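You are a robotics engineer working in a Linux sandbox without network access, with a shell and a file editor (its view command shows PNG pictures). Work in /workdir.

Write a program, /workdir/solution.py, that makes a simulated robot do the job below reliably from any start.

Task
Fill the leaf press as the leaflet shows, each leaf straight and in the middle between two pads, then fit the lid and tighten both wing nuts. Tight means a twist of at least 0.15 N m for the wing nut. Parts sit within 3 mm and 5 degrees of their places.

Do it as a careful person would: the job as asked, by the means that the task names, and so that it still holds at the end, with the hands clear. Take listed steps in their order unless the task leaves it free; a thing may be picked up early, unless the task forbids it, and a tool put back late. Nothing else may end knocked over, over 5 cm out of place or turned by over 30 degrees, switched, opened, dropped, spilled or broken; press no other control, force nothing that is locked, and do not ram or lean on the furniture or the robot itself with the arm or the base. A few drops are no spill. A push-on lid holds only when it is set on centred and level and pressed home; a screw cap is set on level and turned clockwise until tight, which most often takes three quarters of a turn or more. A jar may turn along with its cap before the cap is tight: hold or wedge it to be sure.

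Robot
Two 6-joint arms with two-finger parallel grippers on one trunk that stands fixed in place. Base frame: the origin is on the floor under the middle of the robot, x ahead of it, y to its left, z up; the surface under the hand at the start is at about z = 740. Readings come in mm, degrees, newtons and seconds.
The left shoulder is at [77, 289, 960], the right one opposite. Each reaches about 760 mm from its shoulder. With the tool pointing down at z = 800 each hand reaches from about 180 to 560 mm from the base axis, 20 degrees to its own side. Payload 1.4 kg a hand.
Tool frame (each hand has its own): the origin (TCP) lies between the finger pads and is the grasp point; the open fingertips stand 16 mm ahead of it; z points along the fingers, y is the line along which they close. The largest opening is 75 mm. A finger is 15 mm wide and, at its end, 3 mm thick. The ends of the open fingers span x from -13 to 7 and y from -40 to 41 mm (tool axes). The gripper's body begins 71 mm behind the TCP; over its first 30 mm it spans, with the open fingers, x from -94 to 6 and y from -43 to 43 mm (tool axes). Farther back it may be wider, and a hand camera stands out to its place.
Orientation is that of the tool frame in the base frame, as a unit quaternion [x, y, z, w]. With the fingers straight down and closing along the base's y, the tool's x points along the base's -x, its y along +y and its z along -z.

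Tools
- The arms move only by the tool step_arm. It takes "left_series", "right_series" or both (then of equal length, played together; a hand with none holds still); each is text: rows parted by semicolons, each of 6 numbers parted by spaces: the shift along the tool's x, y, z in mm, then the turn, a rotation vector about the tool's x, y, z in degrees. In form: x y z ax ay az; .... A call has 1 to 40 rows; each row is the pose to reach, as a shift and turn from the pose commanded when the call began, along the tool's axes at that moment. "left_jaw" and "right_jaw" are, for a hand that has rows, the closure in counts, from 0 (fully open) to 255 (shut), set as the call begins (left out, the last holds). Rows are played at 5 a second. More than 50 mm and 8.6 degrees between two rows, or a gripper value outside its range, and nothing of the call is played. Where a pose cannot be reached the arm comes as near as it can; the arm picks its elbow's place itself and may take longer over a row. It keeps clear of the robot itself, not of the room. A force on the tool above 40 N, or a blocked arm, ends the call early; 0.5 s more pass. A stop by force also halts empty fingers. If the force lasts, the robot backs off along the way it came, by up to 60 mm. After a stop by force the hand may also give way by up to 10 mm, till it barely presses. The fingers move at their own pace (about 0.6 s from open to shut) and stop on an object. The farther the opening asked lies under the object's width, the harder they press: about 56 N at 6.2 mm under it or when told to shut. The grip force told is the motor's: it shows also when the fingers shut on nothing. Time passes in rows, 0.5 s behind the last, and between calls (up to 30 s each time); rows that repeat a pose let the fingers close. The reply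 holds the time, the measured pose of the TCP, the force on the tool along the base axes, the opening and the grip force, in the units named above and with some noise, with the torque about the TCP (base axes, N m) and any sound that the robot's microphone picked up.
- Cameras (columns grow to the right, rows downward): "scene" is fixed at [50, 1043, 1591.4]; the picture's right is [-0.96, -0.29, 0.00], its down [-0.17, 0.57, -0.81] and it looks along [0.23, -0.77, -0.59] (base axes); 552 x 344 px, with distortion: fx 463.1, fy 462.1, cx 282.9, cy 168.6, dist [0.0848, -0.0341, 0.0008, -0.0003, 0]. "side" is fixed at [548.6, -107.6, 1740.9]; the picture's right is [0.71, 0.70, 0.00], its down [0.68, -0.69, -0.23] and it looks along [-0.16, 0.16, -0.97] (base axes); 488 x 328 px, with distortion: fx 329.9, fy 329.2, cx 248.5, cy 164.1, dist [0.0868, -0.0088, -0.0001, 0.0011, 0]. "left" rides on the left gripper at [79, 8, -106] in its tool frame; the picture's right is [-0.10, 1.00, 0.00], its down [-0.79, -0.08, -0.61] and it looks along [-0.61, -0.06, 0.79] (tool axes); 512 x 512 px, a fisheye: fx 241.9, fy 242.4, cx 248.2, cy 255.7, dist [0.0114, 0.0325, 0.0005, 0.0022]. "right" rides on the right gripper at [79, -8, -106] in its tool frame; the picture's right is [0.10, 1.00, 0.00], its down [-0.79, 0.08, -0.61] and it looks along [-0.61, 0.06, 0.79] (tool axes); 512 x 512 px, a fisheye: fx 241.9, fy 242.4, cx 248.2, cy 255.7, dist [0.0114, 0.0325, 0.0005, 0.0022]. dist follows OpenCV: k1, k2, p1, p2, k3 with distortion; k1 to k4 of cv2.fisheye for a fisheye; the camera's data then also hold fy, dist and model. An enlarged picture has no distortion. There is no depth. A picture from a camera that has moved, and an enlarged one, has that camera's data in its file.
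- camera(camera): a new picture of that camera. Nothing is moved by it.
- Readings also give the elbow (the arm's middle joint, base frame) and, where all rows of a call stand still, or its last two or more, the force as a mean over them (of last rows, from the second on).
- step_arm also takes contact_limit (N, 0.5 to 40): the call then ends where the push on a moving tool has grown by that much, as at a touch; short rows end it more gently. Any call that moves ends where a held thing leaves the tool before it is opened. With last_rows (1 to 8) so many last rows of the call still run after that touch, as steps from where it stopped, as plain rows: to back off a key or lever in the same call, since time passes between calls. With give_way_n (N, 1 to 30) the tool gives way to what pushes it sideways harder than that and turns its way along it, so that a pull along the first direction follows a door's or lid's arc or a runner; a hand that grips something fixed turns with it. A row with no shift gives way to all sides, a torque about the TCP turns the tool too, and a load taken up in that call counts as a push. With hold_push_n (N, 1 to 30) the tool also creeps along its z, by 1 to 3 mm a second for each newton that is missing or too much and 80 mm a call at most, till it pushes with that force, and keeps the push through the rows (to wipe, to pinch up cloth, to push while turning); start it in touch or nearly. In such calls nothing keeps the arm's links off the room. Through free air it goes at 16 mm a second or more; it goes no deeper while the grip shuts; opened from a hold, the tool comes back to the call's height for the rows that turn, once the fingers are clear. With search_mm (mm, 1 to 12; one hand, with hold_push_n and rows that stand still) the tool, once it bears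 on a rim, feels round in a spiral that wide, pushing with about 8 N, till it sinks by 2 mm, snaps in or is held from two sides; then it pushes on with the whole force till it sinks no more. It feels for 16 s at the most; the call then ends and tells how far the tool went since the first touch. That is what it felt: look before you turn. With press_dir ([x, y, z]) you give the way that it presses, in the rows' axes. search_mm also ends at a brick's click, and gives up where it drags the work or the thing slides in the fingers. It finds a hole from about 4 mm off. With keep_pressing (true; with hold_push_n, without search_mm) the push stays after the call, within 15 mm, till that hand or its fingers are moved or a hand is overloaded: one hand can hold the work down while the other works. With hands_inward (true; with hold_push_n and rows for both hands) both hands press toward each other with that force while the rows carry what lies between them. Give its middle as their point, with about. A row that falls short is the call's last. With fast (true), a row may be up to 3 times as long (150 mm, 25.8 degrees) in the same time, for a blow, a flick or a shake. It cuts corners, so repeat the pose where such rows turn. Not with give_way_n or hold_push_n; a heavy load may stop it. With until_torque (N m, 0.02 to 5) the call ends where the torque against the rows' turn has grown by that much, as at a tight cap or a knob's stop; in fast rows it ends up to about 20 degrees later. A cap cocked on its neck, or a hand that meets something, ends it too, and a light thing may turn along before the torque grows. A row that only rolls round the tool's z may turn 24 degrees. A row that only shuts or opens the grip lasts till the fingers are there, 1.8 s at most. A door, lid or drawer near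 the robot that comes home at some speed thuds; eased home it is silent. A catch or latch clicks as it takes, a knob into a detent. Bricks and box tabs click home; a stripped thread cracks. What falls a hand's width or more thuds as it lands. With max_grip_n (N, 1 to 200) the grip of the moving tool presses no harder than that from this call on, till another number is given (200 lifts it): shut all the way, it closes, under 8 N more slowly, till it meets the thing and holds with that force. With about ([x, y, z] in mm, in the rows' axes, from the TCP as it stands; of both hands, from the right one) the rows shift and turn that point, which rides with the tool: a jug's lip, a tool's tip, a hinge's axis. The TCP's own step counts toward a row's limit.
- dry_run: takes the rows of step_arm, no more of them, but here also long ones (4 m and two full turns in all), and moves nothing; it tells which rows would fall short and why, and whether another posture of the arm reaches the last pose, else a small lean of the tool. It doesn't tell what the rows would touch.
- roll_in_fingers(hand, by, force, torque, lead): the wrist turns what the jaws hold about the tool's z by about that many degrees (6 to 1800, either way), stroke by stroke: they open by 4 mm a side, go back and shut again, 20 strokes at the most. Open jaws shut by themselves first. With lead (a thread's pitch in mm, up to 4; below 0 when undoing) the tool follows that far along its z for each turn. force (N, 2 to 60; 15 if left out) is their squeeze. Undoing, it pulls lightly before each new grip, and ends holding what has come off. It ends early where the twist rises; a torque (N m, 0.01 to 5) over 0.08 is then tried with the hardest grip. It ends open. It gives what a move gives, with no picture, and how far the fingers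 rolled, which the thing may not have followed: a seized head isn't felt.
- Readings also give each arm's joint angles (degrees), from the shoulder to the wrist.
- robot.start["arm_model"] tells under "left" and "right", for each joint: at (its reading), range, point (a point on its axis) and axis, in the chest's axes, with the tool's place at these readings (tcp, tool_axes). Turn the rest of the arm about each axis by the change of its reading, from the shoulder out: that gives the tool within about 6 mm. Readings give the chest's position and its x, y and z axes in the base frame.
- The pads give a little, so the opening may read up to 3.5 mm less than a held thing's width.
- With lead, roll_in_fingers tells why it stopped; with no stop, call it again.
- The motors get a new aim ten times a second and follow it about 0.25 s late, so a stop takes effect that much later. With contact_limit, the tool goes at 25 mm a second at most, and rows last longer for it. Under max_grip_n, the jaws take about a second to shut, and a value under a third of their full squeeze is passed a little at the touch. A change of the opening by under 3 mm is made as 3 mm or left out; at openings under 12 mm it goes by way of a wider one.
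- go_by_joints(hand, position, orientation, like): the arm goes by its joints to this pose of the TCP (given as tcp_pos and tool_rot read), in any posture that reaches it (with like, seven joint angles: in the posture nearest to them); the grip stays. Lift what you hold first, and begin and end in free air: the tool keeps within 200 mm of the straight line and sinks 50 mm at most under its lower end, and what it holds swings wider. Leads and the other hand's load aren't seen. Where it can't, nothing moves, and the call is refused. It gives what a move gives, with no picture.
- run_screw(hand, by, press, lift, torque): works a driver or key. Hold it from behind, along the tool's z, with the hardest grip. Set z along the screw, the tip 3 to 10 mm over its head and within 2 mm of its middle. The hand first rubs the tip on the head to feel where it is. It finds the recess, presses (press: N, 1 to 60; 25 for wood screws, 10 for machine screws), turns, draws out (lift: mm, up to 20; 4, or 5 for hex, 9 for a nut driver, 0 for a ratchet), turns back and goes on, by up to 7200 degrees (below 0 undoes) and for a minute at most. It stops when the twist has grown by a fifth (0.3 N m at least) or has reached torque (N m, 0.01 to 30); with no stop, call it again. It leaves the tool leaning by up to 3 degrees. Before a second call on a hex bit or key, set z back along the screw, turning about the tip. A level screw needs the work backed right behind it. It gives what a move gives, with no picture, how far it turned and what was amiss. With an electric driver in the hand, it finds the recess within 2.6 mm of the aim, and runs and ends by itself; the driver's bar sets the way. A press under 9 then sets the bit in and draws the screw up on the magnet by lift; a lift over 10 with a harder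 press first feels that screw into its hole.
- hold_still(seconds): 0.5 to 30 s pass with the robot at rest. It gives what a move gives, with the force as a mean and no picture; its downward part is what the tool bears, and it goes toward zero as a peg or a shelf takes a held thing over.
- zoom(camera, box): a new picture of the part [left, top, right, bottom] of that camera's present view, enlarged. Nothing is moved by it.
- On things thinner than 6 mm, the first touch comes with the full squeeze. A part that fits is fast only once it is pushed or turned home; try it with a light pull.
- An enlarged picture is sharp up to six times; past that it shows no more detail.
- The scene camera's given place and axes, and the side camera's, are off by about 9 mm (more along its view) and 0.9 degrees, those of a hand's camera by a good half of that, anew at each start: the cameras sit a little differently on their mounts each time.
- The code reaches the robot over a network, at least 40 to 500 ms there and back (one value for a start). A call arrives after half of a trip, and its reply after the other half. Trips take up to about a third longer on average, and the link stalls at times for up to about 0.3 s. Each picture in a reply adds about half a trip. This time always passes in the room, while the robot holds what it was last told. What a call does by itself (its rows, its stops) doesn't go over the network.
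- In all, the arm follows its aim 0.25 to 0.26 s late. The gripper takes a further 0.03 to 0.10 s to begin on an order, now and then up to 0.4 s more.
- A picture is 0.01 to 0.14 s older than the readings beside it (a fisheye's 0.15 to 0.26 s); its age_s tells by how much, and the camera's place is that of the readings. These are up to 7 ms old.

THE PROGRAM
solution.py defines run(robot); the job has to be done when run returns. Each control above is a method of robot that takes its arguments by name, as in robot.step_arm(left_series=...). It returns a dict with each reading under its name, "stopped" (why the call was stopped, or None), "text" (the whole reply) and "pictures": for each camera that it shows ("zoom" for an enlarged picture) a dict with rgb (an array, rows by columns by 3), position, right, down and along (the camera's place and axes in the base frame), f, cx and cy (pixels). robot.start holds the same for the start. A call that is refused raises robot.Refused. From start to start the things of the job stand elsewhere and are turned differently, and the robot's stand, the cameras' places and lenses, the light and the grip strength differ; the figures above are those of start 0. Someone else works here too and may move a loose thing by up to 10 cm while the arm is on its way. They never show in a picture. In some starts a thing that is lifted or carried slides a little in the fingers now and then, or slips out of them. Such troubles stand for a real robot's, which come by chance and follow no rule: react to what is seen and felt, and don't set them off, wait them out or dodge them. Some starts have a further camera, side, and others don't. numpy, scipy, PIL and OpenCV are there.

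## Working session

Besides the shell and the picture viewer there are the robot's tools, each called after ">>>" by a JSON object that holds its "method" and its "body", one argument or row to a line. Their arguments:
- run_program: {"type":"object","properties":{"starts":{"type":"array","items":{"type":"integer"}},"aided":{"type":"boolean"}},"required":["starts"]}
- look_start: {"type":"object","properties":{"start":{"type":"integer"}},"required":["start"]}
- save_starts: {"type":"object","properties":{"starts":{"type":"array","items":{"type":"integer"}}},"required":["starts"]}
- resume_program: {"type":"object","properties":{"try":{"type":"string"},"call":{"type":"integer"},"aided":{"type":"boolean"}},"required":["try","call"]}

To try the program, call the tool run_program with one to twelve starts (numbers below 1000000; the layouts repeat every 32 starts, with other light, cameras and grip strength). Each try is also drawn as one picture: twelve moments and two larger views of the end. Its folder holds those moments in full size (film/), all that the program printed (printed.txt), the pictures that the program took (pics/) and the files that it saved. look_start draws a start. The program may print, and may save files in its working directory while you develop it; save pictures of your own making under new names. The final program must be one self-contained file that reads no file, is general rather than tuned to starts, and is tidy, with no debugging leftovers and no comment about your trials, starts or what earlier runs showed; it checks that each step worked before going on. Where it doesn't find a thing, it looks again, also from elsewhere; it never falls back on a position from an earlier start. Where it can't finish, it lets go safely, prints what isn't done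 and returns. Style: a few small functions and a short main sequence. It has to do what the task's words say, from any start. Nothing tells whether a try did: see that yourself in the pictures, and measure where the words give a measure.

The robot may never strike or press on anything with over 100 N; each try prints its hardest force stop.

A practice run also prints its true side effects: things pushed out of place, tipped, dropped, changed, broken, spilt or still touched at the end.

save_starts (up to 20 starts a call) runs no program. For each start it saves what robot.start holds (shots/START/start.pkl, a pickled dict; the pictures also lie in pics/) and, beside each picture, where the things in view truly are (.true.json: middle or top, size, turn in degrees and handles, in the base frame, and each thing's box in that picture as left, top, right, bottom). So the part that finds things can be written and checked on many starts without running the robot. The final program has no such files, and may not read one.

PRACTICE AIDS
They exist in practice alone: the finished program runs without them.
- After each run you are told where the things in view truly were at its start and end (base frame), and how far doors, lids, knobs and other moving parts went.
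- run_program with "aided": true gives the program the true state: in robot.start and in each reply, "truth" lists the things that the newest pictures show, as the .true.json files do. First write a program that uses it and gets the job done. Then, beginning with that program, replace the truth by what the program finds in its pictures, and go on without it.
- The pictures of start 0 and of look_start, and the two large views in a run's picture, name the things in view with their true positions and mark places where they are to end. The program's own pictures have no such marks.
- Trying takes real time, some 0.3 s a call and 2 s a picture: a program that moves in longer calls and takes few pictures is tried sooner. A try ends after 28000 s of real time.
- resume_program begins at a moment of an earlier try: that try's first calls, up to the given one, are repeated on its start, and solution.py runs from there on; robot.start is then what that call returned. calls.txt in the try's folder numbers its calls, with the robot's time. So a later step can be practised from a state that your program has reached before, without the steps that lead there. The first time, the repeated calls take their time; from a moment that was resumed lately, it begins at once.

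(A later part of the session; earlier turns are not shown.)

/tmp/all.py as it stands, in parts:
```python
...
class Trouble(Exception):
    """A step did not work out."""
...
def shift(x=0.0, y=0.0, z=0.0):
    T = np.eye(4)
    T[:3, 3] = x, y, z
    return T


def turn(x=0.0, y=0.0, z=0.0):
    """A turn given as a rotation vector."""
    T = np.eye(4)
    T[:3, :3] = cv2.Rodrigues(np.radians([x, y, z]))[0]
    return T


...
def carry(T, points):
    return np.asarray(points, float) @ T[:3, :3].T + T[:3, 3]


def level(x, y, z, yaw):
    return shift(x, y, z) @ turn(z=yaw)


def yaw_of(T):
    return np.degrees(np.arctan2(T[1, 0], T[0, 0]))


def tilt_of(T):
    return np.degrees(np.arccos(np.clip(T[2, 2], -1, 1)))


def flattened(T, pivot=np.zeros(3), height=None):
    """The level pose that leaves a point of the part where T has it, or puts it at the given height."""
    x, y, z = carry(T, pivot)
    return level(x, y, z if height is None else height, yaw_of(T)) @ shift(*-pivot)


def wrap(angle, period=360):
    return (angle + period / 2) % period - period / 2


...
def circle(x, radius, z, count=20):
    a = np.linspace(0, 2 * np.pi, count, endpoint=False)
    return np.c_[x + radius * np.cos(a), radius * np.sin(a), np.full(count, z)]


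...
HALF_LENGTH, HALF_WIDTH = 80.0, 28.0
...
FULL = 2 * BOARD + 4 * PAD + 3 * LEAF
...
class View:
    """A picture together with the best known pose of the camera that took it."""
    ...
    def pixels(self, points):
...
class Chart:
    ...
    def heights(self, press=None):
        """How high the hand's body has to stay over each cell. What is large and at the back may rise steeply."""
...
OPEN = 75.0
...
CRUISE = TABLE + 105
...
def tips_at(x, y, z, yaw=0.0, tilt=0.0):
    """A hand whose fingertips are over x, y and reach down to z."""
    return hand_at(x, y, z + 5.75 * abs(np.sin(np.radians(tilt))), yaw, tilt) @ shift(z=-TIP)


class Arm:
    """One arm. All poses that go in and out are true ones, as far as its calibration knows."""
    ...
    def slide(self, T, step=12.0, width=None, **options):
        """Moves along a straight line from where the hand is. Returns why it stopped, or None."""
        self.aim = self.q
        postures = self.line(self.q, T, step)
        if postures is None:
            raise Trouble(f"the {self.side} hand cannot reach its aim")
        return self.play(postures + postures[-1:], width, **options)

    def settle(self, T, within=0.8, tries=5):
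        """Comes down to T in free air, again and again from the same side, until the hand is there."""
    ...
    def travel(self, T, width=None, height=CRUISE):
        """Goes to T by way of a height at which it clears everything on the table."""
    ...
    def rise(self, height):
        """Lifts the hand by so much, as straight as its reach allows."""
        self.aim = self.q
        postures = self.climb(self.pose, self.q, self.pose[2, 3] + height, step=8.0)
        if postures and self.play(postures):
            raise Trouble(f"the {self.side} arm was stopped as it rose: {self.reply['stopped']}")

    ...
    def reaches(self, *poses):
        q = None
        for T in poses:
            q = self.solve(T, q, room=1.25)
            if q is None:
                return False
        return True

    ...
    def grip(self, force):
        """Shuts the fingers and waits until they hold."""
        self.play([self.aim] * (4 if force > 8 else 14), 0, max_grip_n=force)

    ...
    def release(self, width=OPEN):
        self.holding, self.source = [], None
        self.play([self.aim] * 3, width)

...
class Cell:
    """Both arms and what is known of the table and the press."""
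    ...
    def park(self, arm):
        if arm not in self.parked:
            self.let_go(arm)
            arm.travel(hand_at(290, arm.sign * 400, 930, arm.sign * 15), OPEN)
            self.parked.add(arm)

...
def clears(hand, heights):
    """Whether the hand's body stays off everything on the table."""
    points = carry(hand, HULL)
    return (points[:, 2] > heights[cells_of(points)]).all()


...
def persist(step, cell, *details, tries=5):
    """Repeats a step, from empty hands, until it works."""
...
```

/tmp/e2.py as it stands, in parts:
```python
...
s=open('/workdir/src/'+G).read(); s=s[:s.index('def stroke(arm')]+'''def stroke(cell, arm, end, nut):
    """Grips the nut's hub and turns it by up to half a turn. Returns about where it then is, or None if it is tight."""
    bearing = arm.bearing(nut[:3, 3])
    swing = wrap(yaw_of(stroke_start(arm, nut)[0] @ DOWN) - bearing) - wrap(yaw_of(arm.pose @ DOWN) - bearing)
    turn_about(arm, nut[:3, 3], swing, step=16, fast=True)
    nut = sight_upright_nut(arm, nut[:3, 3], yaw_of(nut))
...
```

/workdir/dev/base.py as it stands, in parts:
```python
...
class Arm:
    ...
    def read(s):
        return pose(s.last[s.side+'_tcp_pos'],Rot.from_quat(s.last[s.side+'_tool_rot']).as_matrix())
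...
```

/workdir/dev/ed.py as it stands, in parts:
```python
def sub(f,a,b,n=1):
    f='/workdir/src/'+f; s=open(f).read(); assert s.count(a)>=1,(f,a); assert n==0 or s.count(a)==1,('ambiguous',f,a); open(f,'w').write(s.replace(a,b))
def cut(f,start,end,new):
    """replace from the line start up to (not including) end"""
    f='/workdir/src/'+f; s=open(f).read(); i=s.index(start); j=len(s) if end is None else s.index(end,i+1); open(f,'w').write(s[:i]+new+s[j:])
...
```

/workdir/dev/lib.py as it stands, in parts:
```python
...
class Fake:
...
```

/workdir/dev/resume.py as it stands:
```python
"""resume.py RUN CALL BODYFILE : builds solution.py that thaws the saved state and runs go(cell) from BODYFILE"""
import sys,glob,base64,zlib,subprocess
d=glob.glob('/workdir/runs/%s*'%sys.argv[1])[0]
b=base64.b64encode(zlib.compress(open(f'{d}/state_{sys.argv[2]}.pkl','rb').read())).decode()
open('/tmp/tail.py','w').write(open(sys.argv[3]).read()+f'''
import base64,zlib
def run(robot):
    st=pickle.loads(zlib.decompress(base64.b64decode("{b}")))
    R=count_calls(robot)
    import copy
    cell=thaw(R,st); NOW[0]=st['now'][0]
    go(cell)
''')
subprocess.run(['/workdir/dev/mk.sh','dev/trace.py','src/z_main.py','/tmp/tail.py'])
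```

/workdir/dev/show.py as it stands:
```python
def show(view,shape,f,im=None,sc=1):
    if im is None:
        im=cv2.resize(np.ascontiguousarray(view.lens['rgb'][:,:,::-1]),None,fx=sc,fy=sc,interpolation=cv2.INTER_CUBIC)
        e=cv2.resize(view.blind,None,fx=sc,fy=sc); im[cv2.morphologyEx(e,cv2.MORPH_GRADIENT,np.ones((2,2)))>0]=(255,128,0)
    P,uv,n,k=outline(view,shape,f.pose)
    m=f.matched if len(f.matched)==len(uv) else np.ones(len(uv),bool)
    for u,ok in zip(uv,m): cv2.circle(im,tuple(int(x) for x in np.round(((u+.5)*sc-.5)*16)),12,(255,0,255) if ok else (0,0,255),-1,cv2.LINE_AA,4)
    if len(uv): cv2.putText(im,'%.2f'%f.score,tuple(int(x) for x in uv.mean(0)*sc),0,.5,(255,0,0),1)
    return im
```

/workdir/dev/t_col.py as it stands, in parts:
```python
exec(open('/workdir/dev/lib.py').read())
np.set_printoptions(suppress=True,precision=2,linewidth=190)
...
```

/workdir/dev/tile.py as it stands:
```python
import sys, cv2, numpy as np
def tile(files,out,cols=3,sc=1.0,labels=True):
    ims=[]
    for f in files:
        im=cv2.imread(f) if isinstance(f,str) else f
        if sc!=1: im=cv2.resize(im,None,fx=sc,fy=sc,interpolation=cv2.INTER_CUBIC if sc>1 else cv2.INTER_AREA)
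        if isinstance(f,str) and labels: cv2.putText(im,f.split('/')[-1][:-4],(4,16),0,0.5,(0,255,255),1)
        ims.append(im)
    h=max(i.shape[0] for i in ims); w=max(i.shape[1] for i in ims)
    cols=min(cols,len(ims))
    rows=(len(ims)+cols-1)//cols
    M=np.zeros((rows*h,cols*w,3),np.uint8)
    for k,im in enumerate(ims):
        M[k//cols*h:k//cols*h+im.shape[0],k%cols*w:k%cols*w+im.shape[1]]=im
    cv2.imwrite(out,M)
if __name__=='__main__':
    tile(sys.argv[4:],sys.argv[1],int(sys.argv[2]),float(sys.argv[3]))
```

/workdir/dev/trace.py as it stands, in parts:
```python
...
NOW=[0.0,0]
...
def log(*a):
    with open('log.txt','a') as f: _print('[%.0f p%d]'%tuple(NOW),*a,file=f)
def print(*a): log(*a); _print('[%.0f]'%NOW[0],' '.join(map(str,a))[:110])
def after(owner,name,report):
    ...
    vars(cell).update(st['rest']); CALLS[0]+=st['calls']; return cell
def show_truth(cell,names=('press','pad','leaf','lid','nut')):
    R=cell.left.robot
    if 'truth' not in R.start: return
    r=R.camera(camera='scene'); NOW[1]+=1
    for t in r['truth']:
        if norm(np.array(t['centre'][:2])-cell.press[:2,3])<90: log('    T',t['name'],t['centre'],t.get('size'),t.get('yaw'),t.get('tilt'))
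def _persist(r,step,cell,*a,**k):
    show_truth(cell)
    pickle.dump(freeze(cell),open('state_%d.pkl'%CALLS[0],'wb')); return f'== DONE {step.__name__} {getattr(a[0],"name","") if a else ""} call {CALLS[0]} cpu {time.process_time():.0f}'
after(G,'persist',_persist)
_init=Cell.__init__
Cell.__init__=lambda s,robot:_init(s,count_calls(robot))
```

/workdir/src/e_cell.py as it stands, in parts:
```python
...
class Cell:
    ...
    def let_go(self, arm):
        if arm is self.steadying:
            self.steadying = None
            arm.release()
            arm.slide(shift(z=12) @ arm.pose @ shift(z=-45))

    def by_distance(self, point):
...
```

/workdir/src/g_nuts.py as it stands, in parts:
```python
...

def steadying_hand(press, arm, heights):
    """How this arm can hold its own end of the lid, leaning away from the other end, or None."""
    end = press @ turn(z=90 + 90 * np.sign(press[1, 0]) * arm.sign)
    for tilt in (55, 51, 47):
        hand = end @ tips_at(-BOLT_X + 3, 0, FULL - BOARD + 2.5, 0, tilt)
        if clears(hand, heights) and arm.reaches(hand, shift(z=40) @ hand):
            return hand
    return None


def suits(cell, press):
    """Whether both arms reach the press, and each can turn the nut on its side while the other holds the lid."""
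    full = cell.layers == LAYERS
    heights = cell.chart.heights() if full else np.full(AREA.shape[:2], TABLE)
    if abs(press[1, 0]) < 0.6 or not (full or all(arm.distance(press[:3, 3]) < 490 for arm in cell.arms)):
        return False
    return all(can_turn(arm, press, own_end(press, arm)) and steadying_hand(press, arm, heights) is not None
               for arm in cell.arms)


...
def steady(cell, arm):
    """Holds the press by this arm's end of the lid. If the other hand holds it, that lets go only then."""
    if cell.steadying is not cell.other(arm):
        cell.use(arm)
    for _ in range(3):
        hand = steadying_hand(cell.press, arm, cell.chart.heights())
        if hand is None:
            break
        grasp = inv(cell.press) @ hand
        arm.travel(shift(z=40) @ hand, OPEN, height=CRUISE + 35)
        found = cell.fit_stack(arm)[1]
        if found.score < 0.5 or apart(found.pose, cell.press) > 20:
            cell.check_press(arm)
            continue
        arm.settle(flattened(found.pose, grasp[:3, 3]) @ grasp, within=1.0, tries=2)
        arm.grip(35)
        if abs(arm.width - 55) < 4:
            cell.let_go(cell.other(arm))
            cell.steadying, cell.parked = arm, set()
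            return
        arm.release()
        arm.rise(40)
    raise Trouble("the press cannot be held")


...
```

```bash
cd /workdir; grep -E "stroke|DONE|TROUBLE|STOP|Trying" runs/025_start10/log.txt | tail -50; ls runs/025_start10/film | head -30
```

```text
[282 p62] Trying again, because the red leaf cannot be brought over the middle of the press.
[338 p71] persist == DONE add_layer red leaf call 190 cpu 16
[394 p80] persist == DONE add_layer pad call 222 cpu 18
[455 p90] TROUBLE in lay_leaf : the yellow leaf cannot be brought over the middle of the press
[455 p90] Trying again, because the yellow leaf cannot be brought over the middle of the press.
[522 p101] persist == DONE add_layer yellow leaf call 288 cpu 25
[571 p110] persist == DONE add_layer pad call 317 cpu 28
[617 p119] persist == DONE add_layer green leaf call 342 cpu 31
[670 p129] persist == DONE add_layer pad call 373 cpu 34
[727 p138] persist == DONE add_layer lid call 406 cpu 36
[871 p158] persist == DONE add_nuts  call 482 cpu 42
[908 p161] stroke left turns 0.51 (315.9 104.8 798.6 y-130.8 t0.0)
[923 p162] stroke left turns 1.01 (316.0 105.1 797.5 y49.1 t0.0)
[939 p163] stroke left turns 1.51 (315.9 105.2 796.4 y-130.9 t0.0)
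[954 p164] stroke left turns 2.01 (316.8 105.9 796.7 y48.7 t0.0)
[970 p165] stroke left turns 2.51 (315.6 105.6 797.0 y-131.3 t0.0)
[986 p166] stroke left turns 3.01 (315.5 106.8 796.0 y49.2 t0.0)
[1004 p167] stroke left turns 3.51 (315.2 106.6 795.3 y-131.1 t0.0)
[1020 p168] stroke left turns 4.01 (315.6 107.0 794.7 y49.5 t0.0)
[1036 p169] stroke left turns 4.52 (315.1 107.2 794.5 y-131.0 t0.0)
[1052 p170] stroke left turns 5.01 (314.8 107.9 793.9 y49.0 t0.0)
[1067 p171] stroke left turns 5.52 (314.1 107.3 793.2 y-130.9 t0.0)
[1086 p172] stroke left turns 6.02 (314.7 108.5 792.5 y49.3 t0.0)
[1097 p173] note left STOP stopped in row 11 (left hand): the torque grew by the amount asked; the commanded pose is now the measured one
[1098 p173] note left STOP stopped in row 3 (left hand): the torque grew by the amount asked; the commanded pose is now the measured one
[1099 p173] stroke left turns 6.19 TIGHT
[1101 p173] persist == DONE screw_down  call 572 cpu 46
[1133 p176] stroke right turns 0.21 (291.0 -23.8 797.0 y-43.6 t0.0)
[1149 p177] stroke right turns 0.71 (289.8 -26.0 797.5 y136.3 t0.0)
[1164 p178] stroke right turns 1.21 (289.8 -25.5 796.7 y-43.7 t0.0)
[1183 p179] stroke right turns 1.72 (289.3 -26.6 796.6 y136.1 t0.0)
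[1200 p180] stroke right turns 2.22 (289.1 -26.5 795.7 y-44.2 t0.0)
[1215 p181] stroke right turns 2.72 (289.3 -27.4 795.5 y136.2 t0.0)
[1231 p182] stroke right turns 3.22 (289.1 -26.6 794.1 y136.5 t0.0)
[1247 p183] stroke right turns 3.72 (287.9 -26.6 794.1 y-43.6 t0.0)
[1266 p184] stroke right turns 4.22 (288.3 -27.2 793.1 y136.4 t0.0)
[1281 p185] stroke right turns 4.72 (288.3 -27.4 793.0 y-43.3 t0.0)
[1299 p186] stroke right turns 5.22 (288.3 -27.0 792.4 y136.6 t0.0)
[1315 p187] stroke right turns 5.72 (288.8 -26.7 792.3 y-43.6 t0.0)
[1331 p188] stroke right turns 6.22 (288.0 -27.2 791.6 y136.6 t0.0)
[1349 p189] stroke right turns 6.72 (287.7 -26.5 791.1 y-43.6 t0.0)
[1365 p190] stroke right turns 7.22 (287.3 -26.7 790.6 y137.0 t0.0)
[1381 p191] note right STOP stopped in row 24 (right hand): the torque grew by the amount asked; the commanded pose is now the measured one
[1382 p191] note right STOP stopped in row 2 (right hand): the torque grew by the amount asked; the commanded pose is now the measured one
[1384 p191] stroke right turns 7.67 TIGHT
[1386 p191] persist == DONE screw_down  call 686 cpu 54
[1416 p194] note left STOP stopped in row 5 (left hand): the torque grew by the amount asked; the commanded pose is now the measured one
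[1418 p194] note left STOP stopped in row 2 (left hand): the torque grew by the amount asked; the commanded pose is now the measured one
[1419 p194] stroke left turns 6.26 TIGHT
[1420 p194] persist == DONE screw_down  call 705 cpu 55
00_0s.png
01_54s.png
02_91s.png
03_156s.png
04_221s.png
05_351s.png
06_487s.png
07_706s.png
08_826s.png
09_1026s.png
10_1203s.png
11_1432s.png
```

```bash
cd /workdir; for d in runs/019_start10 runs/020_start10 runs/021_start10 runs/022_start1 runs/022_start11; do echo $d; grep -h " T " $d/printed.txt $d/log.txt 2>/dev/null | tail -12; done; sed -n 1,30p runs/025_start10/printed.txt; tail -5 runs/025_start10/calls.txt | cut -c1-200
```

```text
runs/019_start10
    T green salal leaf [303.0, 37.0, 772.0] [100.0, 40.0, 2.0] 83.0 0
    T blotting pad [304.0, 34.0, 775.0] [160.0, 56.0, 5.0] -97.0 0
    T press lid [304.0, 35.0, 784.0] [160.0, 56.0, 12.0] -97.0 0
    T press base [303.0, 36.0, 769.0] [160.0, 56.0, 58.0] 83.0 0
    T blotting pad [301.0, 34.0, 756.0] [160.0, 56.0, 5.0] -97.0 0
    T red oak leaf [303.0, 35.0, 760.0] [100.0, 39.0, 2.0] 83.0 0
    T blotting pad [303.0, 34.0, 763.0] [160.0, 56.0, 5.0] -97.0 0
    T yellow beech leaf [303.0, 35.0, 766.0] [100.0, 40.0, 2.0] 83.0 0
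    T blotting pad [303.0, 34.0, 769.0] [160.0, 56.0, 5.0] -97.0 0
    T green salal leaf [303.0, 37.0, 772.0] [100.0, 40.0, 2.0] 83.0 0
    T blotting pad [304.0, 34.0, 775.0] [160.0, 56.0, 5.0] -97.0 0
    T press lid [304.0, 35.0, 784.0] [160.0, 56.0, 12.0] -97.0 0
runs/020_start10
runs/021_start10
runs/022_start1
runs/022_start11
[282] Trying again, because the red leaf cannot be brought over the middle of the press.
[455] Trying again, because the yellow leaf cannot be brought over the middle of the press.
706 1423.7 s step_arm
707 1425.0 s step_arm
708 1427.0 s step_arm
709 1427.8 s step_arm
710 1431.9 s step_arm
```

```bash
cd /workdir; python3 -c "
from PIL import Image
import glob
for f in sorted(glob.glob('runs/025_start10/film/*'))[9:11]: print(f, Image.open(f).size)
a=Image.open('runs/025_start10/film/09_1026s.png'); b=Image.open('runs/025_start10/film/10_1203s.png')
w,h=a.size
o=Image.new('RGB',(2*w,h)); o.paste(a,(0,0)); o.paste(b,(w,0)); o.save('view/t.png')
"
```

```text
runs/025_start10/film/09_1026s.png (640, 400)
runs/025_start10/film/10_1203s.png (640, 400)
```

View /workdir/view/t.png

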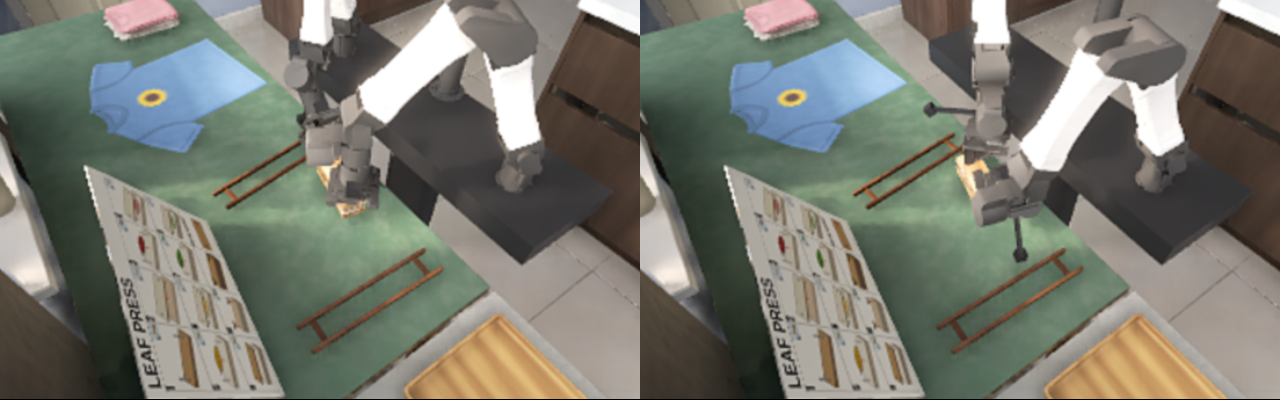

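```bash
cd /workdir; cat > /tmp/v.py <<'E'
exec(open('/workdir/dev/lib.py').read())
import pickle
from PIL import Image
st=pickle.load(open('shots/10/start.pkl','rb'))
class R: start=st
a=Arm(R,'left'); v=View(a.lens,a.mount)
im=np.ascontiguousarray(cv2.resize(a.lens['rgb'],None,fx=2,fy=2))
for p in [(-54,0,-30),(-69,0,-16),(-41,0,-44),(-60,38,-28),(-91,38,-46),(-45,0,-71),(6,0,-71),(-94,0,-71)]:
    u=v.pixels(np.array(p,float))*2; cv2.circle(im,tuple(int(x) for x in u),4,(255,0,0),-1); cv2.putText(im,str(p),tuple(int(x) for x in u),0,.5,(255,255,0))
Image.fromarray(im).save('view/t.png')
E
cat dev/lib.py; python3 /tmp/v.py
```

```text
import glob,pickle,sys,os,json
for f in sorted(glob.glob('/workdir/src/[a-y]_*.py')): exec(compile(open(f).read(),f,'exec'))
sys.path.insert(0,'/workdir/dev')
from tile import tile
class Fake:
    def __init__(s,i): s.start=pickle.load(open(f'/workdir/shots/{i}/start.pkl','rb'))
def truth(i):
    T={}
    for f in glob.glob(f'/workdir/shots/{i}/pics/*.true.json'):
        for t in json.load(open(f))['things']: T[(t['name'],tuple(t['centre']))]=t
    return list(T.values())
exec(open('/workdir/dev/show.py').read())
```

View /workdir/view/t.png

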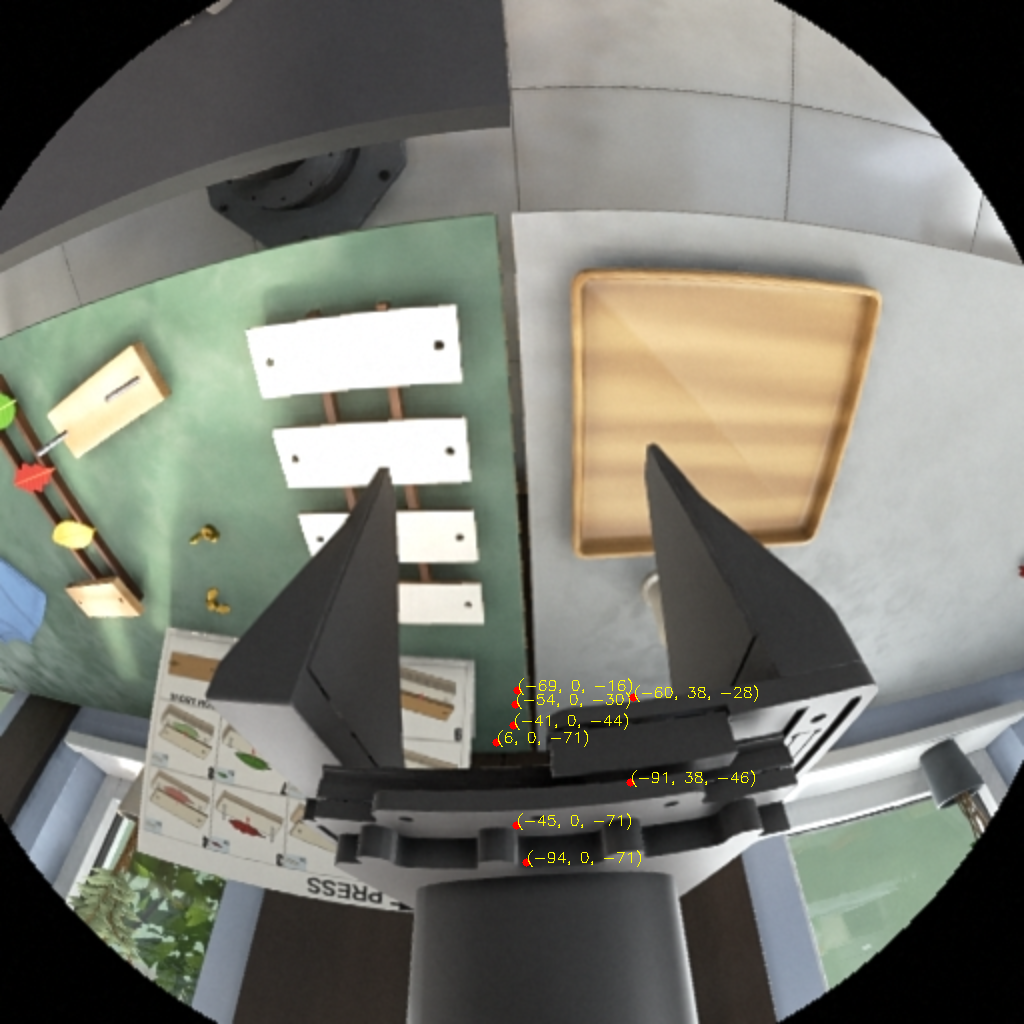

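```bash
cd /workdir; cat > /tmp/e.py <<'E'
exec(open('/workdir/dev/ed.py').read())
cut(G,'def steadying_hand','def suits','''def steadying_hand(press, arm, heights):
    """How this arm can hold its own end of the press, base and all, leaning away from the other end, or None."""
    end = press @ turn(z=90 + 90 * np.sign(press[1, 0]) * arm.sign)
    for tilt in (48, 45, 42):
        hand = end @ tips_at(9 - HALF_LENGTH, 0, 1, 0, tilt)
        if clears(hand, heights) and arm.reaches(hand, shift(z=70) @ hand):
            return hand
    return None


''')
sub(G,'''        arm.travel(shift(z=40) @ hand, OPEN, height=CRUISE + 35)
''','''        arm.travel(shift(z=70) @ hand, OPEN, height=CRUISE + 35)
''')
sub(G,'''        arm.settle(flattened(found.pose, grasp[:3, 3]) @ grasp, within=1.0, tries=2)
        arm.grip(35)
''','''        hand = flattened(found.pose, [grasp[0, 3], 0, FULL]) @ grasp
        arm.slide(shift(z=6) @ hand)
        arm.settle(hand, within=1.0, tries=2)
        arm.grip(20)
''')
sub(G,'''        arm.release()
        arm.rise(40)
    raise Trouble("the press cannot be held")''','''        arm.release()
        arm.rise(70)
    raise Trouble("the press cannot be held")''')
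sub(G,'''"""Holds the press by this arm's end of the lid. If''','''"""Holds the press by this arm's end. If''')
sub(G,'while the other holds the lid.','while the other holds on.')
sub(E,'''            arm.slide(shift(z=12) @ arm.pose @ shift(z=-45))
''','''            arm.slide(shift(z=35) @ arm.pose @ shift(z=-45))
''')
T='../dev/trace.py'
cut(T,'def show_truth','def _persist','''def show_truth(cell,names=('press','pad','leaf','lid','nut')):
    R=cell.left.robot
    if 'truth' not in R.start: return
    r=R.camera(camera='scene'); NOW[1]+=1
    ts=[t for t in r['truth'] if norm(np.array(t['centre'][:2])-cell.press[:2,3])<100]
    b=[t for t in ts if t['name']=='press base']
    if not b: return
    B=level(*b[0]['centre'],b[0]['yaw']); s='base %s y%.0f |'%(b[0]['centre'][:2],b[0]['yaw'])
    for t in sorted(ts,key=lambda t:t['centre'][2]):
        if t is not b[0] and any(n in t['name'] for n in names):
            x,y,_=carry(inv(B),t['centre']); s+=' %s(%.1f %.1f %.0f y%.0f%s)'%({'blotting':'p','press':'LID'}.get(t['name'].split()[0],t['name'][:3].upper()),x,y,t['centre'][2],wrap(t['yaw']-b[0]['yaw'],180),' t%.0f'%t['tilt'] if t.get('tilt') else '')
    log('  T',s)
after(G,'stroke',lambda r,c,*a:show_truth(c))
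after(G,'steady',lambda r,c,*a:show_truth(c))
''')
E
python3 /tmp/e.py; cat dev/ed.py; cat > /tmp/body.py <<'E'
def go(cell):
    show_truth(cell)
    first, second = cell.nuts
    persist(screw_down, cell, first, 5.2)
    persist(screw_down, cell, second)
    persist(screw_down, cell, first)
    for arm in sorted(cell.arms, key=lambda arm: arm is cell.steadying):
        cell.park(arm); show_truth(cell)
    for i in range(3):
        cell.left.robot.hold_still(seconds=10); show_truth(cell)
E
python3 dev/resume.py 025_start10 482 /tmp/body.py
cat > /tmp/t.py <<'E'
exec(open('/workdir/dev/lib.py').read())
for r in ['025_start10','025_start1','025_start6','025_start8','025_start0','025_start29','025_start3']:
    fs=sorted(glob.glob(f'runs/{r}/state_*.pkl'),key=lambda f:int(f.split('_')[-1][:-4]))
    if not fs: continue
    st=pickle.load(open(fs[-1],'rb')); cell=Cell(Fake(int(r.split('start')[1])))
    for a,d in zip(cell.arms,st['arms']): a.errors=d['errors']
    cell.chart.bare=np.unpackbits(st['bare'])[:cell.chart.bare.size].reshape(cell.chart.bare.shape)>0
    P=st['rest']['press']; H=cell.chart.heights()
    hs=[steadying_hand(P,a,H) for a in cell.arms]
    print(r,P[:2,3].round(),round(yaw_of(P)),[None if h is None else round(180-tilt_of(h)) for h in hs])
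E
python3 /tmp/t.py
```

```text
def sub(f,a,b,n=1):
    f='/workdir/src/'+f; s=open(f).read(); assert s.count(a)>=1,(f,a); assert n==0 or s.count(a)==1,('ambiguous',f,a); open(f,'w').write(s.replace(a,b))
def cut(f,start,end,new):
    """replace from the line start up to (not including) end"""
    f='/workdir/src/'+f; s=open(f).read(); i=s.index(start); j=len(s) if end is None else s.index(end,i+1); open(f,'w').write(s[:i]+new+s[j:])
A,B,C,D,E,F,G,Z='a_geometry.py','b_shapes.py','c_vision.py','d_arm.py','e_cell.py','f_layers.py','g_nuts.py','z_main.py'
025_start10 [311.  38.] 80 [45, 45]
025_start1 [288.  99.] 89 [48, 48]
025_start6 [322.  77.] 90 [45, 48]
025_start8 [365.  13.] 90 [48, 45]
025_start0 [426.  34.] 90 [45, 48]
025_start29 [407.  22.] 73 [45, 45]
025_start3 [ 309. -122.] 90 [48, 45]
```

```bash
cd /workdir; cat > /tmp/e.py <<'E'
exec(open('/workdir/dev/ed.py').read())
sub(G,'flattened(found.pose, [grasp[0, 3], 0, FULL])','flattened(found.pose, np.array([grasp[0, 3], 0, FULL]))')
E
python3 /tmp/e.py; python3 dev/resume.py 025_start10 482 /tmp/body.py
```

```text
(no output)
```

>>> {"method": "resume_program", "body": {
  "try": "025_start10",
  "call": 482,
  "aided": true
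}}

```text
start 10: the program ran to its end; ended at 1395 s after 239 calls; force stops 0; side effects: none; picture: runs/026_start10/film.png
truly, at the start (base frame, mm): press base middle [306.0, 40.0, 769.0], turned 106.0 degrees; blotting pad middle [298.0, 308.0, 754.0], turned -92.0 degrees; red oak leaf middle [367.0, -123.0, 753.0], turned -82.0 degrees; blotting pad middle [383.0, 305.0, 754.0], turned -92.0 degrees; yellow beech leaf middle [452.0, -112.0, 753.0], turned -82.0 degrees; blotting pad middle [468.0, 303.0, 754.0], turned -92.0 degrees; green salal leaf middle [283.0, -134.0, 753.0], turned -82.0 degrees; blotting pad middle [553.0, 301.0, 754.0], turned -92.0 degrees; press lid middle [555.0, -132.0, 758.0], turned -77.0 degrees; wing nut middle [462.0, 102.0, 750.0], turned -86.0 degrees; wing nut middle [563.0, 61.0, 746.0], turned -174.0 degrees; leaf rest middle [409.0, -117.0, 746.0], turned -82.0 degrees; oak tray middle [375.0, 590.0, 751.0], turned -90.0 degrees; pad rest middle [425.0, 304.0, 746.0], turned -92.0 degrees; twin vase middle [557.0, 600.0, 789.0], turned -90.0 degrees; blue t-shirt middle [498.0, -569.0, 742.0], its own corners (two of the hem, then the upper outer ends) [[246.0, -436.0, 742.0], [292.0, -766.0, 742.0], [647.0, -803.0, 743.0], [577.0, -303.0, 743.0]], the middle of its top edge [699.0, -541.0, 742.0], 100% lying open
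truly, at the end (base frame, mm): press base middle [309.0, 37.0, 769.0], turned 77.0 degrees; blotting pad middle [310.0, 38.0, 756.0], turned -103.0 degrees; red oak leaf middle [308.0, 39.0, 760.0], turned 78.0 degrees; blotting pad middle [309.0, 38.0, 763.0], turned -103.0 degrees; yellow beech leaf middle [309.0, 39.0, 766.0], turned 78.0 degrees; blotting pad middle [309.0, 39.0, 769.0], turned -103.0 degrees; green salal leaf middle [310.0, 39.0, 772.0], turned 78.0 degrees; blotting pad middle [309.0, 39.0, 776.0], turned -103.0 degrees; press lid middle [309.0, 38.0, 784.0], turned -103.0 degrees; wing nut middle [324.0, 102.0, 800.0], turned -47.0 degrees; wing nut middle [294.0, -27.0, 800.0], turned -94.0 degrees; pad rest middle [425.0, 304.0, 746.0], turned -92.0 degrees; oak tray middle [375.0, 590.0, 751.0], turned -90.0 degrees; blue t-shirt middle [498.0, -569.0, 742.0], its own corners (two of the hem, then the upper outer ends) [[246.0, -436.0, 742.0], [292.0, -766.0, 742.0], [647.0, -803.0, 743.0], [577.0, -303.0, 743.0]], the middle of its top edge [699.0, -541.0, 742.0], 100% lying open; leaf rest middle [410.0, -116.0, 746.0], turned -82.0 degrees; twin vase middle [557.0, 600.0, 789.0], turned -90.0 degrees
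```

```bash
cd /workdir; grep -E "  T |stroke|DONE|TROUBLE|STOP|Trying" runs/026_start10/log.txt | cut -c1-260
```

```text
[871 p3]   T base [314.0, 35.0] y79 | p(2.2 -0.6 756 y-1) RED(0.2 -1.0 760 y0) p(0.8 1.2 763 y0) YEL(1.8 1.4 766 y0) p(0.8 1.2 769 y0) GRE(1.2 -0.8 772 y0) p(1.8 1.4 775 y0) LID(1.0 0.2 784 y0) WIN(66.3 -0.4 806 y-27) WIN(-65.3 0.5 806 y-46)
[890 p5]   T base [314.0, 36.0] y78 | p(1.0 0.2 757 y0) RED(0.0 0.0 760 y0) p(0.8 1.2 763 y1) YEL(1.7 1.4 766 y1) p(0.8 1.2 769 y1) GRE(1.0 0.2 772 y1) p(0.8 1.2 775 y1) LID(1.0 0.2 784 y0) WIN(65.3 0.6 806 y-26) WIN(-66.5 0.2 806 y-46)
[909 p7] stroke left turns 0.51 (314.4 104.7 798.3 y-130.6 t0.0)
[909 p8]   T base [313.0, 36.0] y78 | p(1.2 -0.8 757 y0) RED(0.2 -1.0 760 y1) p(0.8 1.2 763 y1) YEL(1.7 1.4 766 y2) p(0.8 1.2 769 y1) GRE(1.2 -0.8 772 y2) p(1.0 0.2 775 y1) LID(1.0 0.2 784 y1) WIN(66.3 0.8 805 y-29) WIN(-66.3 -0.8 806 y-45)
[924 p9] stroke left turns 1.01 (313.8 104.8 797.3 y48.8 t0.0)
[924 p10]   T base [313.0, 36.0] y79 | p(1.0 0.2 757 y-1) RED(0.2 -1.0 760 y0) p(0.8 1.2 763 y0) YEL(1.8 1.4 766 y1) p(0.8 1.2 769 y0) GRE(1.2 -0.8 772 y1) p(0.8 1.2 775 y0) LID(1.0 0.2 784 y0) WIN(66.3 -0.4 805 y-31) WIN(-66.5 1.3 806 y-46)
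[940 p11] stroke left turns 1.51 (313.8 104.9 797.3 y-131.2 t0.0)
[940 p12]   T base [312.0, 36.0] y79 | p(1.2 -0.8 757 y-1) RED(0.2 -1.0 760 y0) p(1.0 0.2 763 y0) YEL(2.0 0.4 766 y1) p(1.0 0.2 769 y0) GRE(1.4 -1.8 772 y1) p(1.0 0.2 775 y0) LID(1.2 -0.8 784 y0) WIN(66.3 -0.4 804 y-31) WIN(-66.3 0.4 806 y-46)
[956 p13] stroke left turns 2.01 (313.9 105.2 796.5 y48.2 t0.0)
[956 p14]   T base [312.0, 36.0] y79 | p(1.2 -0.8 757 y-1) RED(0.2 -1.0 760 y0) p(1.0 0.2 763 y0) YEL(1.8 1.4 766 y1) p(1.0 0.2 769 y0) GRE(1.2 -0.8 772 y1) p(1.0 0.2 775 y0) LID(1.0 0.2 784 y0) WIN(66.3 -0.4 804 y-32) WIN(-66.3 0.4 806 y-46)
[972 p15] stroke left turns 2.51 (311.9 105.3 796.0 y-131.2 t0.0)
[972 p16]   T base [312.0, 36.0] y79 | p(1.0 0.2 757 y-1) RED(0.2 -1.0 760 y0) p(0.8 1.2 763 y0) YEL(1.8 1.4 766 y1) p(0.8 1.2 769 y0) GRE(1.2 -0.8 772 y1) p(0.8 1.2 775 y0) LID(1.0 0.2 784 y0) WIN(66.1 0.6 803 y-30) WIN(-66.3 0.4 806 y-46)
[988 p17] stroke left turns 3.01 (311.6 105.9 795.6 y48.9 t0.0)
[988 p18]   T base [311.0, 36.0] y79 | p(2.2 -0.6 757 y-1) RED(0.2 -1.0 760 y0) p(1.0 0.2 763 y0) YEL(2.0 0.4 766 y1) p(1.0 0.2 770 y0) GRE(1.4 -1.8 773 y1) p(1.0 0.2 776 y0) LID(1.2 -0.8 784 y0) WIN(66.3 -0.4 803 y-30) WIN(-65.1 -0.4 806 y-46)
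[1006 p19] stroke left turns 3.52 (312.1 105.0 794.8 y-131.8 t0.0)
[1006 p20]   T base [311.0, 36.0] y79 | p(2.2 -0.6 756 y0) RED(0.2 -1.0 760 y0) p(1.0 0.2 763 y1) YEL(2.0 0.4 766 y1) p(1.0 0.2 769 y1) GRE(1.2 -0.8 773 y1) p(1.0 0.2 776 y0) LID(1.0 0.2 784 y0) WIN(66.1 0.6 802 y-31) WIN(-65.1 -0.4 806 y-46)
[1022 p21] stroke left turns 4.02 (311.4 105.5 794.4 y48.5 t0.0)
[1022 p22]   T base [311.0, 36.0] y79 | p(2.2 -0.6 756 y0) RED(0.2 -1.0 760 y0) p(1.0 0.2 763 y1) YEL(2.0 0.4 766 y1) p(1.0 0.2 769 y1) GRE(1.2 -0.8 773 y1) p(1.0 0.2 776 y0) LID(1.0 0.2 784 y0) WIN(66.1 0.6 802 y-31) WIN(-65.1 -0.4 806 y-46)
[1038 p23] stroke left turns 4.52 (311.2 105.3 793.9 y-131.6 t0.0)
[1038 p24]   T base [311.0, 37.0] y79 | p(1.2 -0.8 757 y0) RED(-0.8 -1.2 760 y0) p(0.0 0.0 763 y1) YEL(0.8 1.2 766 y1) p(0.0 0.0 769 y1) GRE(0.2 -1.0 773 y1) p(1.0 0.2 776 y0) LID(0.0 0.0 784 y0) WIN(65.1 0.4 801 y-31) WIN(-66.1 -0.6 806 y-46)
[1054 p25] stroke left turns 5.02 (311.0 105.3 794.0 y48.6 t0.0)
[1054 p26]   T base [311.0, 37.0] y79 | p(1.2 -0.8 756 y0) RED(-0.8 -1.2 760 y0) p(-0.2 1.0 763 y1) YEL(0.8 1.2 766 y1) p(0.0 0.0 769 y1) GRE(0.2 -1.0 773 y1) p(1.0 0.2 776 y1) LID(0.0 0.0 784 y1) WIN(66.1 0.6 801 y-31) WIN(-66.1 -0.6 806 y-45)
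[1069 p27] stroke left turns 5.52 (310.8 105.8 793.3 y-131.5 t0.0)
[1069 p28]   T base [311.0, 37.0] y79 | p(1.2 -0.8 756 y0) RED(-0.8 -1.2 760 y0) p(0.0 0.0 763 y1) YEL(0.8 1.2 766 y1) p(0.0 0.0 769 y1) GRE(0.2 -1.0 773 y1 t1) p(0.0 0.0 776 y1 t1) LID(0.0 0.0 785 y1 t1) WIN(65.1 0.4 800 y-31) WIN(-66.1 -0.6 806 y-46)
[1071 p29]   T base [311.0, 37.0] y79 | p(1.2 -0.8 756 y0) RED(-0.8 -1.2 760 y0) p(0.0 0.0 763 y1) YEL(0.8 1.2 766 y1) p(0.0 0.0 769 y1) GRE(0.2 -1.0 773 y1 t1) p(0.0 0.0 776 y1 t1) LID(0.0 0.0 785 y1 t1) WIN(65.1 0.4 800 y-31) WIN(-66.1 -0.6 806 y-46)
[1071 p29] persist == DONE screw_down  call 575 cpu 4
[1088 p31]   T base [311.0, 37.0] y79 | p(1.0 0.2 756 y0) RED(-1.0 -0.2 760 y1) p(0.0 0.0 763 y0) YEL(1.0 0.2 766 y1) p(0.0 0.0 769 y0) GRE(0.2 -1.0 773 y1 t1) p(0.0 0.0 777 y0 t1) LID(0.0 0.0 785 y0 t1) WIN(65.1 0.4 800 y-32) WIN(-66.1 -0.6 806 y-46)
[1107 p33] stroke right turns 0.21 (289.1 -26.2 798.2 y136.5 t0.0)
[1107 p34]   T base [311.0, 36.0] y79 | p(2.0 0.4 756 y0) RED(-0.0 0.0 760 y1) p(1.0 0.2 763 y0) YEL(2.0 0.4 766 y1) p(1.0 0.2 769 y0) GRE(1.2 -0.8 773 y1 t1) p(1.0 0.2 777 y1 t1) LID(1.0 0.2 785 y1 t1) WIN(66.1 0.6 800 y-32) WIN(-65.1 -0.4 805 y58)
[1123 p35] stroke right turns 0.72 (289.8 -27.0 797.5 y-43.5 t0.0)
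[1123 p36]   T base [311.0, 36.0] y79 | p(1.0 0.2 756 y0) RED(-0.0 0.0 760 y1) p(1.0 0.2 763 y0) YEL(2.0 0.4 766 y1) p(1.0 0.2 769 y0) GRE(1.2 -0.8 773 y1 t1) p(1.0 0.2 776 y1 t1) LID(1.2 -0.8 785 y1 t1) WIN(66.1 0.6 800 y-32) WIN(-66.1 -0.6 805 y57)
[1139 p37] stroke right turns 1.22 (287.8 -26.5 797.2 y136.8 t0.0)
[1139 p38]   T base [310.0, 36.0] y79 | p(1.2 -0.8 756 y0) RED(0.2 -1.0 760 y1) p(0.2 -1.0 763 y0) YEL(1.0 0.2 766 y1) p(0.2 -1.0 770 y0) GRE(0.4 -2.0 773 y1 t1) p(1.2 -0.8 776 y1 t1) LID(0.2 -1.0 785 y1 t1) WIN(66.3 -0.4 800 y-32) WIN(-66.1 -0.6 804 y56)
[1155 p39] stroke right turns 1.72 (287.6 -27.1 796.4 y-43.9 t0.0)
[1155 p40]   T base [310.0, 36.0] y79 | p(1.0 0.2 757 y0) RED(-0.8 -1.2 760 y1) p(0.0 0.0 763 y0) YEL(1.0 0.2 766 y1) p(0.0 0.0 770 y0) GRE(0.4 -2.0 773 y1) p(0.2 -1.0 776 y0) LID(0.2 -1.0 785 y1) WIN(65.3 -0.5 800 y-32) WIN(-66.3 0.4 804 y56)
[1174 p41] stroke right turns 2.22 (287.5 -27.4 795.4 y136.8 t0.0)
[1174 p42]   T base [310.0, 35.0] y79 | p(2.0 0.4 756 y0) RED(1.0 0.2 760 y1) p(1.0 0.2 763 y0) YEL(1.8 1.4 766 y1) p(0.8 1.2 770 y0) GRE(1.2 -0.8 773 y1) p(2.0 0.4 776 y0) LID(1.0 0.2 785 y0) WIN(66.1 0.6 800 y-32) WIN(-65.3 0.5 803 y57)
[1189 p43] stroke right turns 2.72 (286.9 -26.9 795.1 y-43.2 t0.0)
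[1189 p44]   T base [309.0, 35.0] y79 | p(1.2 -0.8 757 y0) RED(2.8 1.6 760 y1) p(1.0 0.2 763 y0) YEL(2.0 0.4 766 y0) p(2.0 0.4 770 y-1) GRE(2.2 -0.6 773 y0) p(2.0 0.4 776 y-1) LID(2.0 0.4 785 y-1) WIN(66.3 -0.4 800 y-32) WIN(-65.1 -0.4 803 y57)
[1205 p45] stroke right turns 3.22 (287.3 -26.8 794.5 y136.9 t0.0)
[1205 p46]   T base [309.0, 35.0] y79 | p(2.2 -0.6 756 y0) RED(2.8 1.6 760 y1) p(1.0 0.2 763 y0) YEL(2.0 0.4 766 y0) p(2.0 0.4 770 y-1) GRE(2.2 -0.6 773 y0) p(2.0 0.4 776 y0) LID(2.0 0.4 785 y0) WIN(66.3 -0.4 800 y-32) WIN(-65.1 -0.4 802 y58)
[1221 p47] stroke right turns 3.72 (285.7 -26.2 794.8 y-43.4 t0.0)
[1221 p48]   T base [309.0, 35.0] y79 | p(2.2 -0.6 756 y0) RED(2.8 1.6 760 y1) p(1.0 0.2 763 y0) YEL(2.0 0.4 766 y0) p(2.0 0.4 770 y-1) GRE(2.2 -0.6 773 y0) p(2.0 0.4 776 y-1) LID(2.0 0.4 784 y-1) WIN(66.3 -0.4 800 y-32) WIN(-65.3 0.5 802 y57)
[1237 p49] stroke right turns 4.22 (286.9 -26.3 793.9 y136.3 t0.0)
[1237 p50]   T base [309.0, 35.0] y79 | p(1.2 -0.8 756 y0) RED(1.8 1.4 760 y1) p(1.0 0.2 763 y0) YEL(2.0 0.4 766 y0) p(2.0 0.4 770 y-1) GRE(2.2 -0.6 773 y0) p(2.0 0.4 776 y-1) LID(2.0 0.4 784 y-1) WIN(66.3 -0.4 800 y-32) WIN(-65.3 0.5 801 y57)
[1253 p51] stroke right turns 4.72 (286.2 -26.7 793.0 y-43.4 t0.0)
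[1253 p52]   T base [309.0, 35.0] y79 | p(1.2 -0.8 756 y0) RED(1.8 1.4 760 y1) p(1.0 0.2 763 y0) YEL(2.0 0.4 766 y0) p(2.0 0.4 770 y-1) GRE(2.2 -0.6 773 y0) p(2.0 0.4 776 y0) LID(2.0 0.4 784 y0) WIN(66.3 -0.4 800 y-32) WIN(-65.1 -0.4 801 y57)
[1268 p53] stroke right turns 5.22 (287.0 -26.6 793.1 y137.0 t0.0)
[1268 p54]   T base [309.0, 35.0] y79 | p(1.2 -0.8 756 y0) RED(2.0 0.4 760 y1) p(1.0 0.2 763 y0) YEL(2.0 0.4 766 y0) p(2.0 0.4 769 y-1) GRE(2.3 -1.6 773 y0) p(2.0 0.4 776 y0) LID(1.0 0.2 784 y0) WIN(66.3 -0.4 800 y-32) WIN(-65.1 -0.4 800 y58)
[1286 p55] stroke right turns 5.72 (286.7 -27.9 792.2 y-42.6 t0.0)
[1286 p56]   T base [309.0, 35.0] y79 | p(1.2 -0.8 756 y0) RED(1.8 1.4 760 y1) p(1.0 0.2 763 y0) YEL(2.0 0.4 766 y0) p(2.0 0.4 769 y-1) GRE(2.2 -0.6 772 y0) p(1.0 0.2 776 y-1) LID(1.0 0.2 784 y-1) WIN(66.3 -0.4 800 y-32) WIN(-66.3 0.4 800 y60)
[1298 p57] note right STOP stopped in row 13 (right hand): the torque grew by the amount asked; the commanded pose is now the measured one
[1299 p57] note right STOP stopped in row 2 (right hand): the torque grew by the amount asked; the commanded pose is now the measured one
[1301 p57] stroke right turns 5.92 TIGHT
[1301 p58]   T base [308.0, 36.0] y77 | p(1.0 0.2 757 y1 t1) RED(1.7 1.4 760 y1 t1) p(1.0 0.2 763 y0 t1) YEL(1.7 1.4 766 y1 t1) p(1.7 1.4 770 y0 t1) GRE(2.2 -0.5 773 y1 t1) p(1.0 0.2 776 y0 t1) LID(1.0 0.2 784 y0 t1) WIN(65.7 -0.2 800 y-32 t1) WIN(-65.5 -0.8 8
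[1303 p59]   T base [308.0, 36.0] y77 | p(1.0 0.2 757 y1 t1) RED(1.7 1.4 760 y1 t1) p(1.0 0.2 763 y0 t1) YEL(1.7 1.4 766 y1 t1) p(1.9 0.4 770 y0 t1) GRE(2.2 -0.5 773 y1 t1) p(1.0 0.2 776 y0 t1) LID(1.0 0.2 784 y0 t1) WIN(65.7 -0.2 800 y-32 t1) WIN(-65.5 -0.8 8
[1303 p59] persist == DONE screw_down  call 684 cpu 10
[1324 p61]   T base [308.0, 37.0] y77 | p(1.2 -0.7 756 y0) RED(1.7 1.4 760 y1) p(0.0 0.0 763 y0) YEL(1.9 0.4 766 y1) p(1.0 0.2 769 y0) GRE(1.2 -0.7 772 y1) p(1.0 0.2 776 y0) LID(1.0 0.2 784 y0) WIN(65.7 -0.2 800 y-32) WIN(-65.5 -0.8 800 y9)
[1346 p63] note left STOP stopped in row 17 (left hand): the torque grew by the amount asked; the commanded pose is now the measured one
[1347 p63] note left STOP stopped in row 3 (left hand): the torque grew by the amount asked; the commanded pose is now the measured one
[1349 p63] stroke left turns 5.83 TIGHT
[1349 p64]   T base [309.0, 37.0] y77 | p(1.2 -0.7 756 y0) RED(1.7 1.4 759 y1) p(1.0 0.2 763 y0) YEL(1.9 0.4 766 y1) p(1.9 0.4 769 y0) GRE(2.2 -0.5 772 y1) p(1.9 0.4 775 y0) LID(1.0 0.2 784 y0) WIN(66.7 0.0 800 y56) WIN(-65.7 0.2 800 y9)
[1351 p65]   T base [309.0, 37.0] y77 | p(1.2 -0.7 756 y0) RED(1.7 1.4 759 y1) p(1.0 0.2 763 y0) YEL(1.9 0.4 766 y1) p(1.9 0.4 769 y0) GRE(2.2 -0.5 772 y1) p(1.9 0.4 775 y0) LID(1.0 0.2 784 y0) WIN(66.7 0.0 800 y56) WIN(-65.7 0.2 800 y9)
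[1351 p65] persist == DONE screw_down  call 708 cpu 11
[1354 p66]   T base [309.0, 37.0] y77 | p(1.2 -0.7 756 y0) RED(1.7 1.4 759 y1) p(1.0 0.2 763 y0) YEL(1.9 0.4 766 y1) p(1.9 0.4 769 y0) GRE(2.2 -0.5 772 y1) p(1.9 0.4 775 y0) LID(1.0 0.2 784 y0) WIN(66.7 0.0 800 y56) WIN(-65.7 0.2 800 y9)
[1362 p67]   T base [309.0, 37.0] y77 | p(1.2 -0.7 756 y0) RED(1.7 1.4 760 y1) p(1.0 0.2 763 y0) YEL(1.9 0.4 766 y1) p(1.9 0.4 769 y0) GRE(2.2 -0.5 772 y1) p(1.9 0.4 776 y0) LID(1.0 0.2 784 y0) WIN(66.7 0.0 800 y56) WIN(-65.7 0.2 800 y9)
[1362 p68]   T base [309.0, 37.0] y77 | p(1.2 -0.7 756 y0) RED(1.7 1.4 760 y1) p(1.0 0.2 763 y0) YEL(1.9 0.4 766 y1) p(1.9 0.4 769 y0) GRE(2.2 -0.5 772 y1) p(1.9 0.4 776 y0) LID(1.0 0.2 784 y0) WIN(66.7 0.0 800 y56) WIN(-65.7 0.2 800 y9)
[1362 p69]   T base [309.0, 37.0] y77 | p(1.2 -0.7 756 y0) RED(1.7 1.4 760 y1) p(1.0 0.2 763 y0) YEL(1.9 0.4 766 y1) p(1.9 0.4 769 y0) GRE(2.2 -0.5 772 y1) p(1.9 0.4 776 y0) LID(1.0 0.2 784 y0) WIN(66.7 0.0 800 y56) WIN(-65.7 0.2 800 y9)
[1362 p70]   T base [309.0, 37.0] y77 | p(1.2 -0.7 756 y0) RED(1.7 1.4 760 y1) p(1.0 0.2 763 y0) YEL(1.9 0.4 766 y1) p(1.9 0.4 769 y0) GRE(2.2 -0.5 772 y1) p(1.9 0.4 776 y0) LID(1.0 0.2 784 y0) WIN(66.7 0.0 800 y56) WIN(-65.7 0.2 800 y9)
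```

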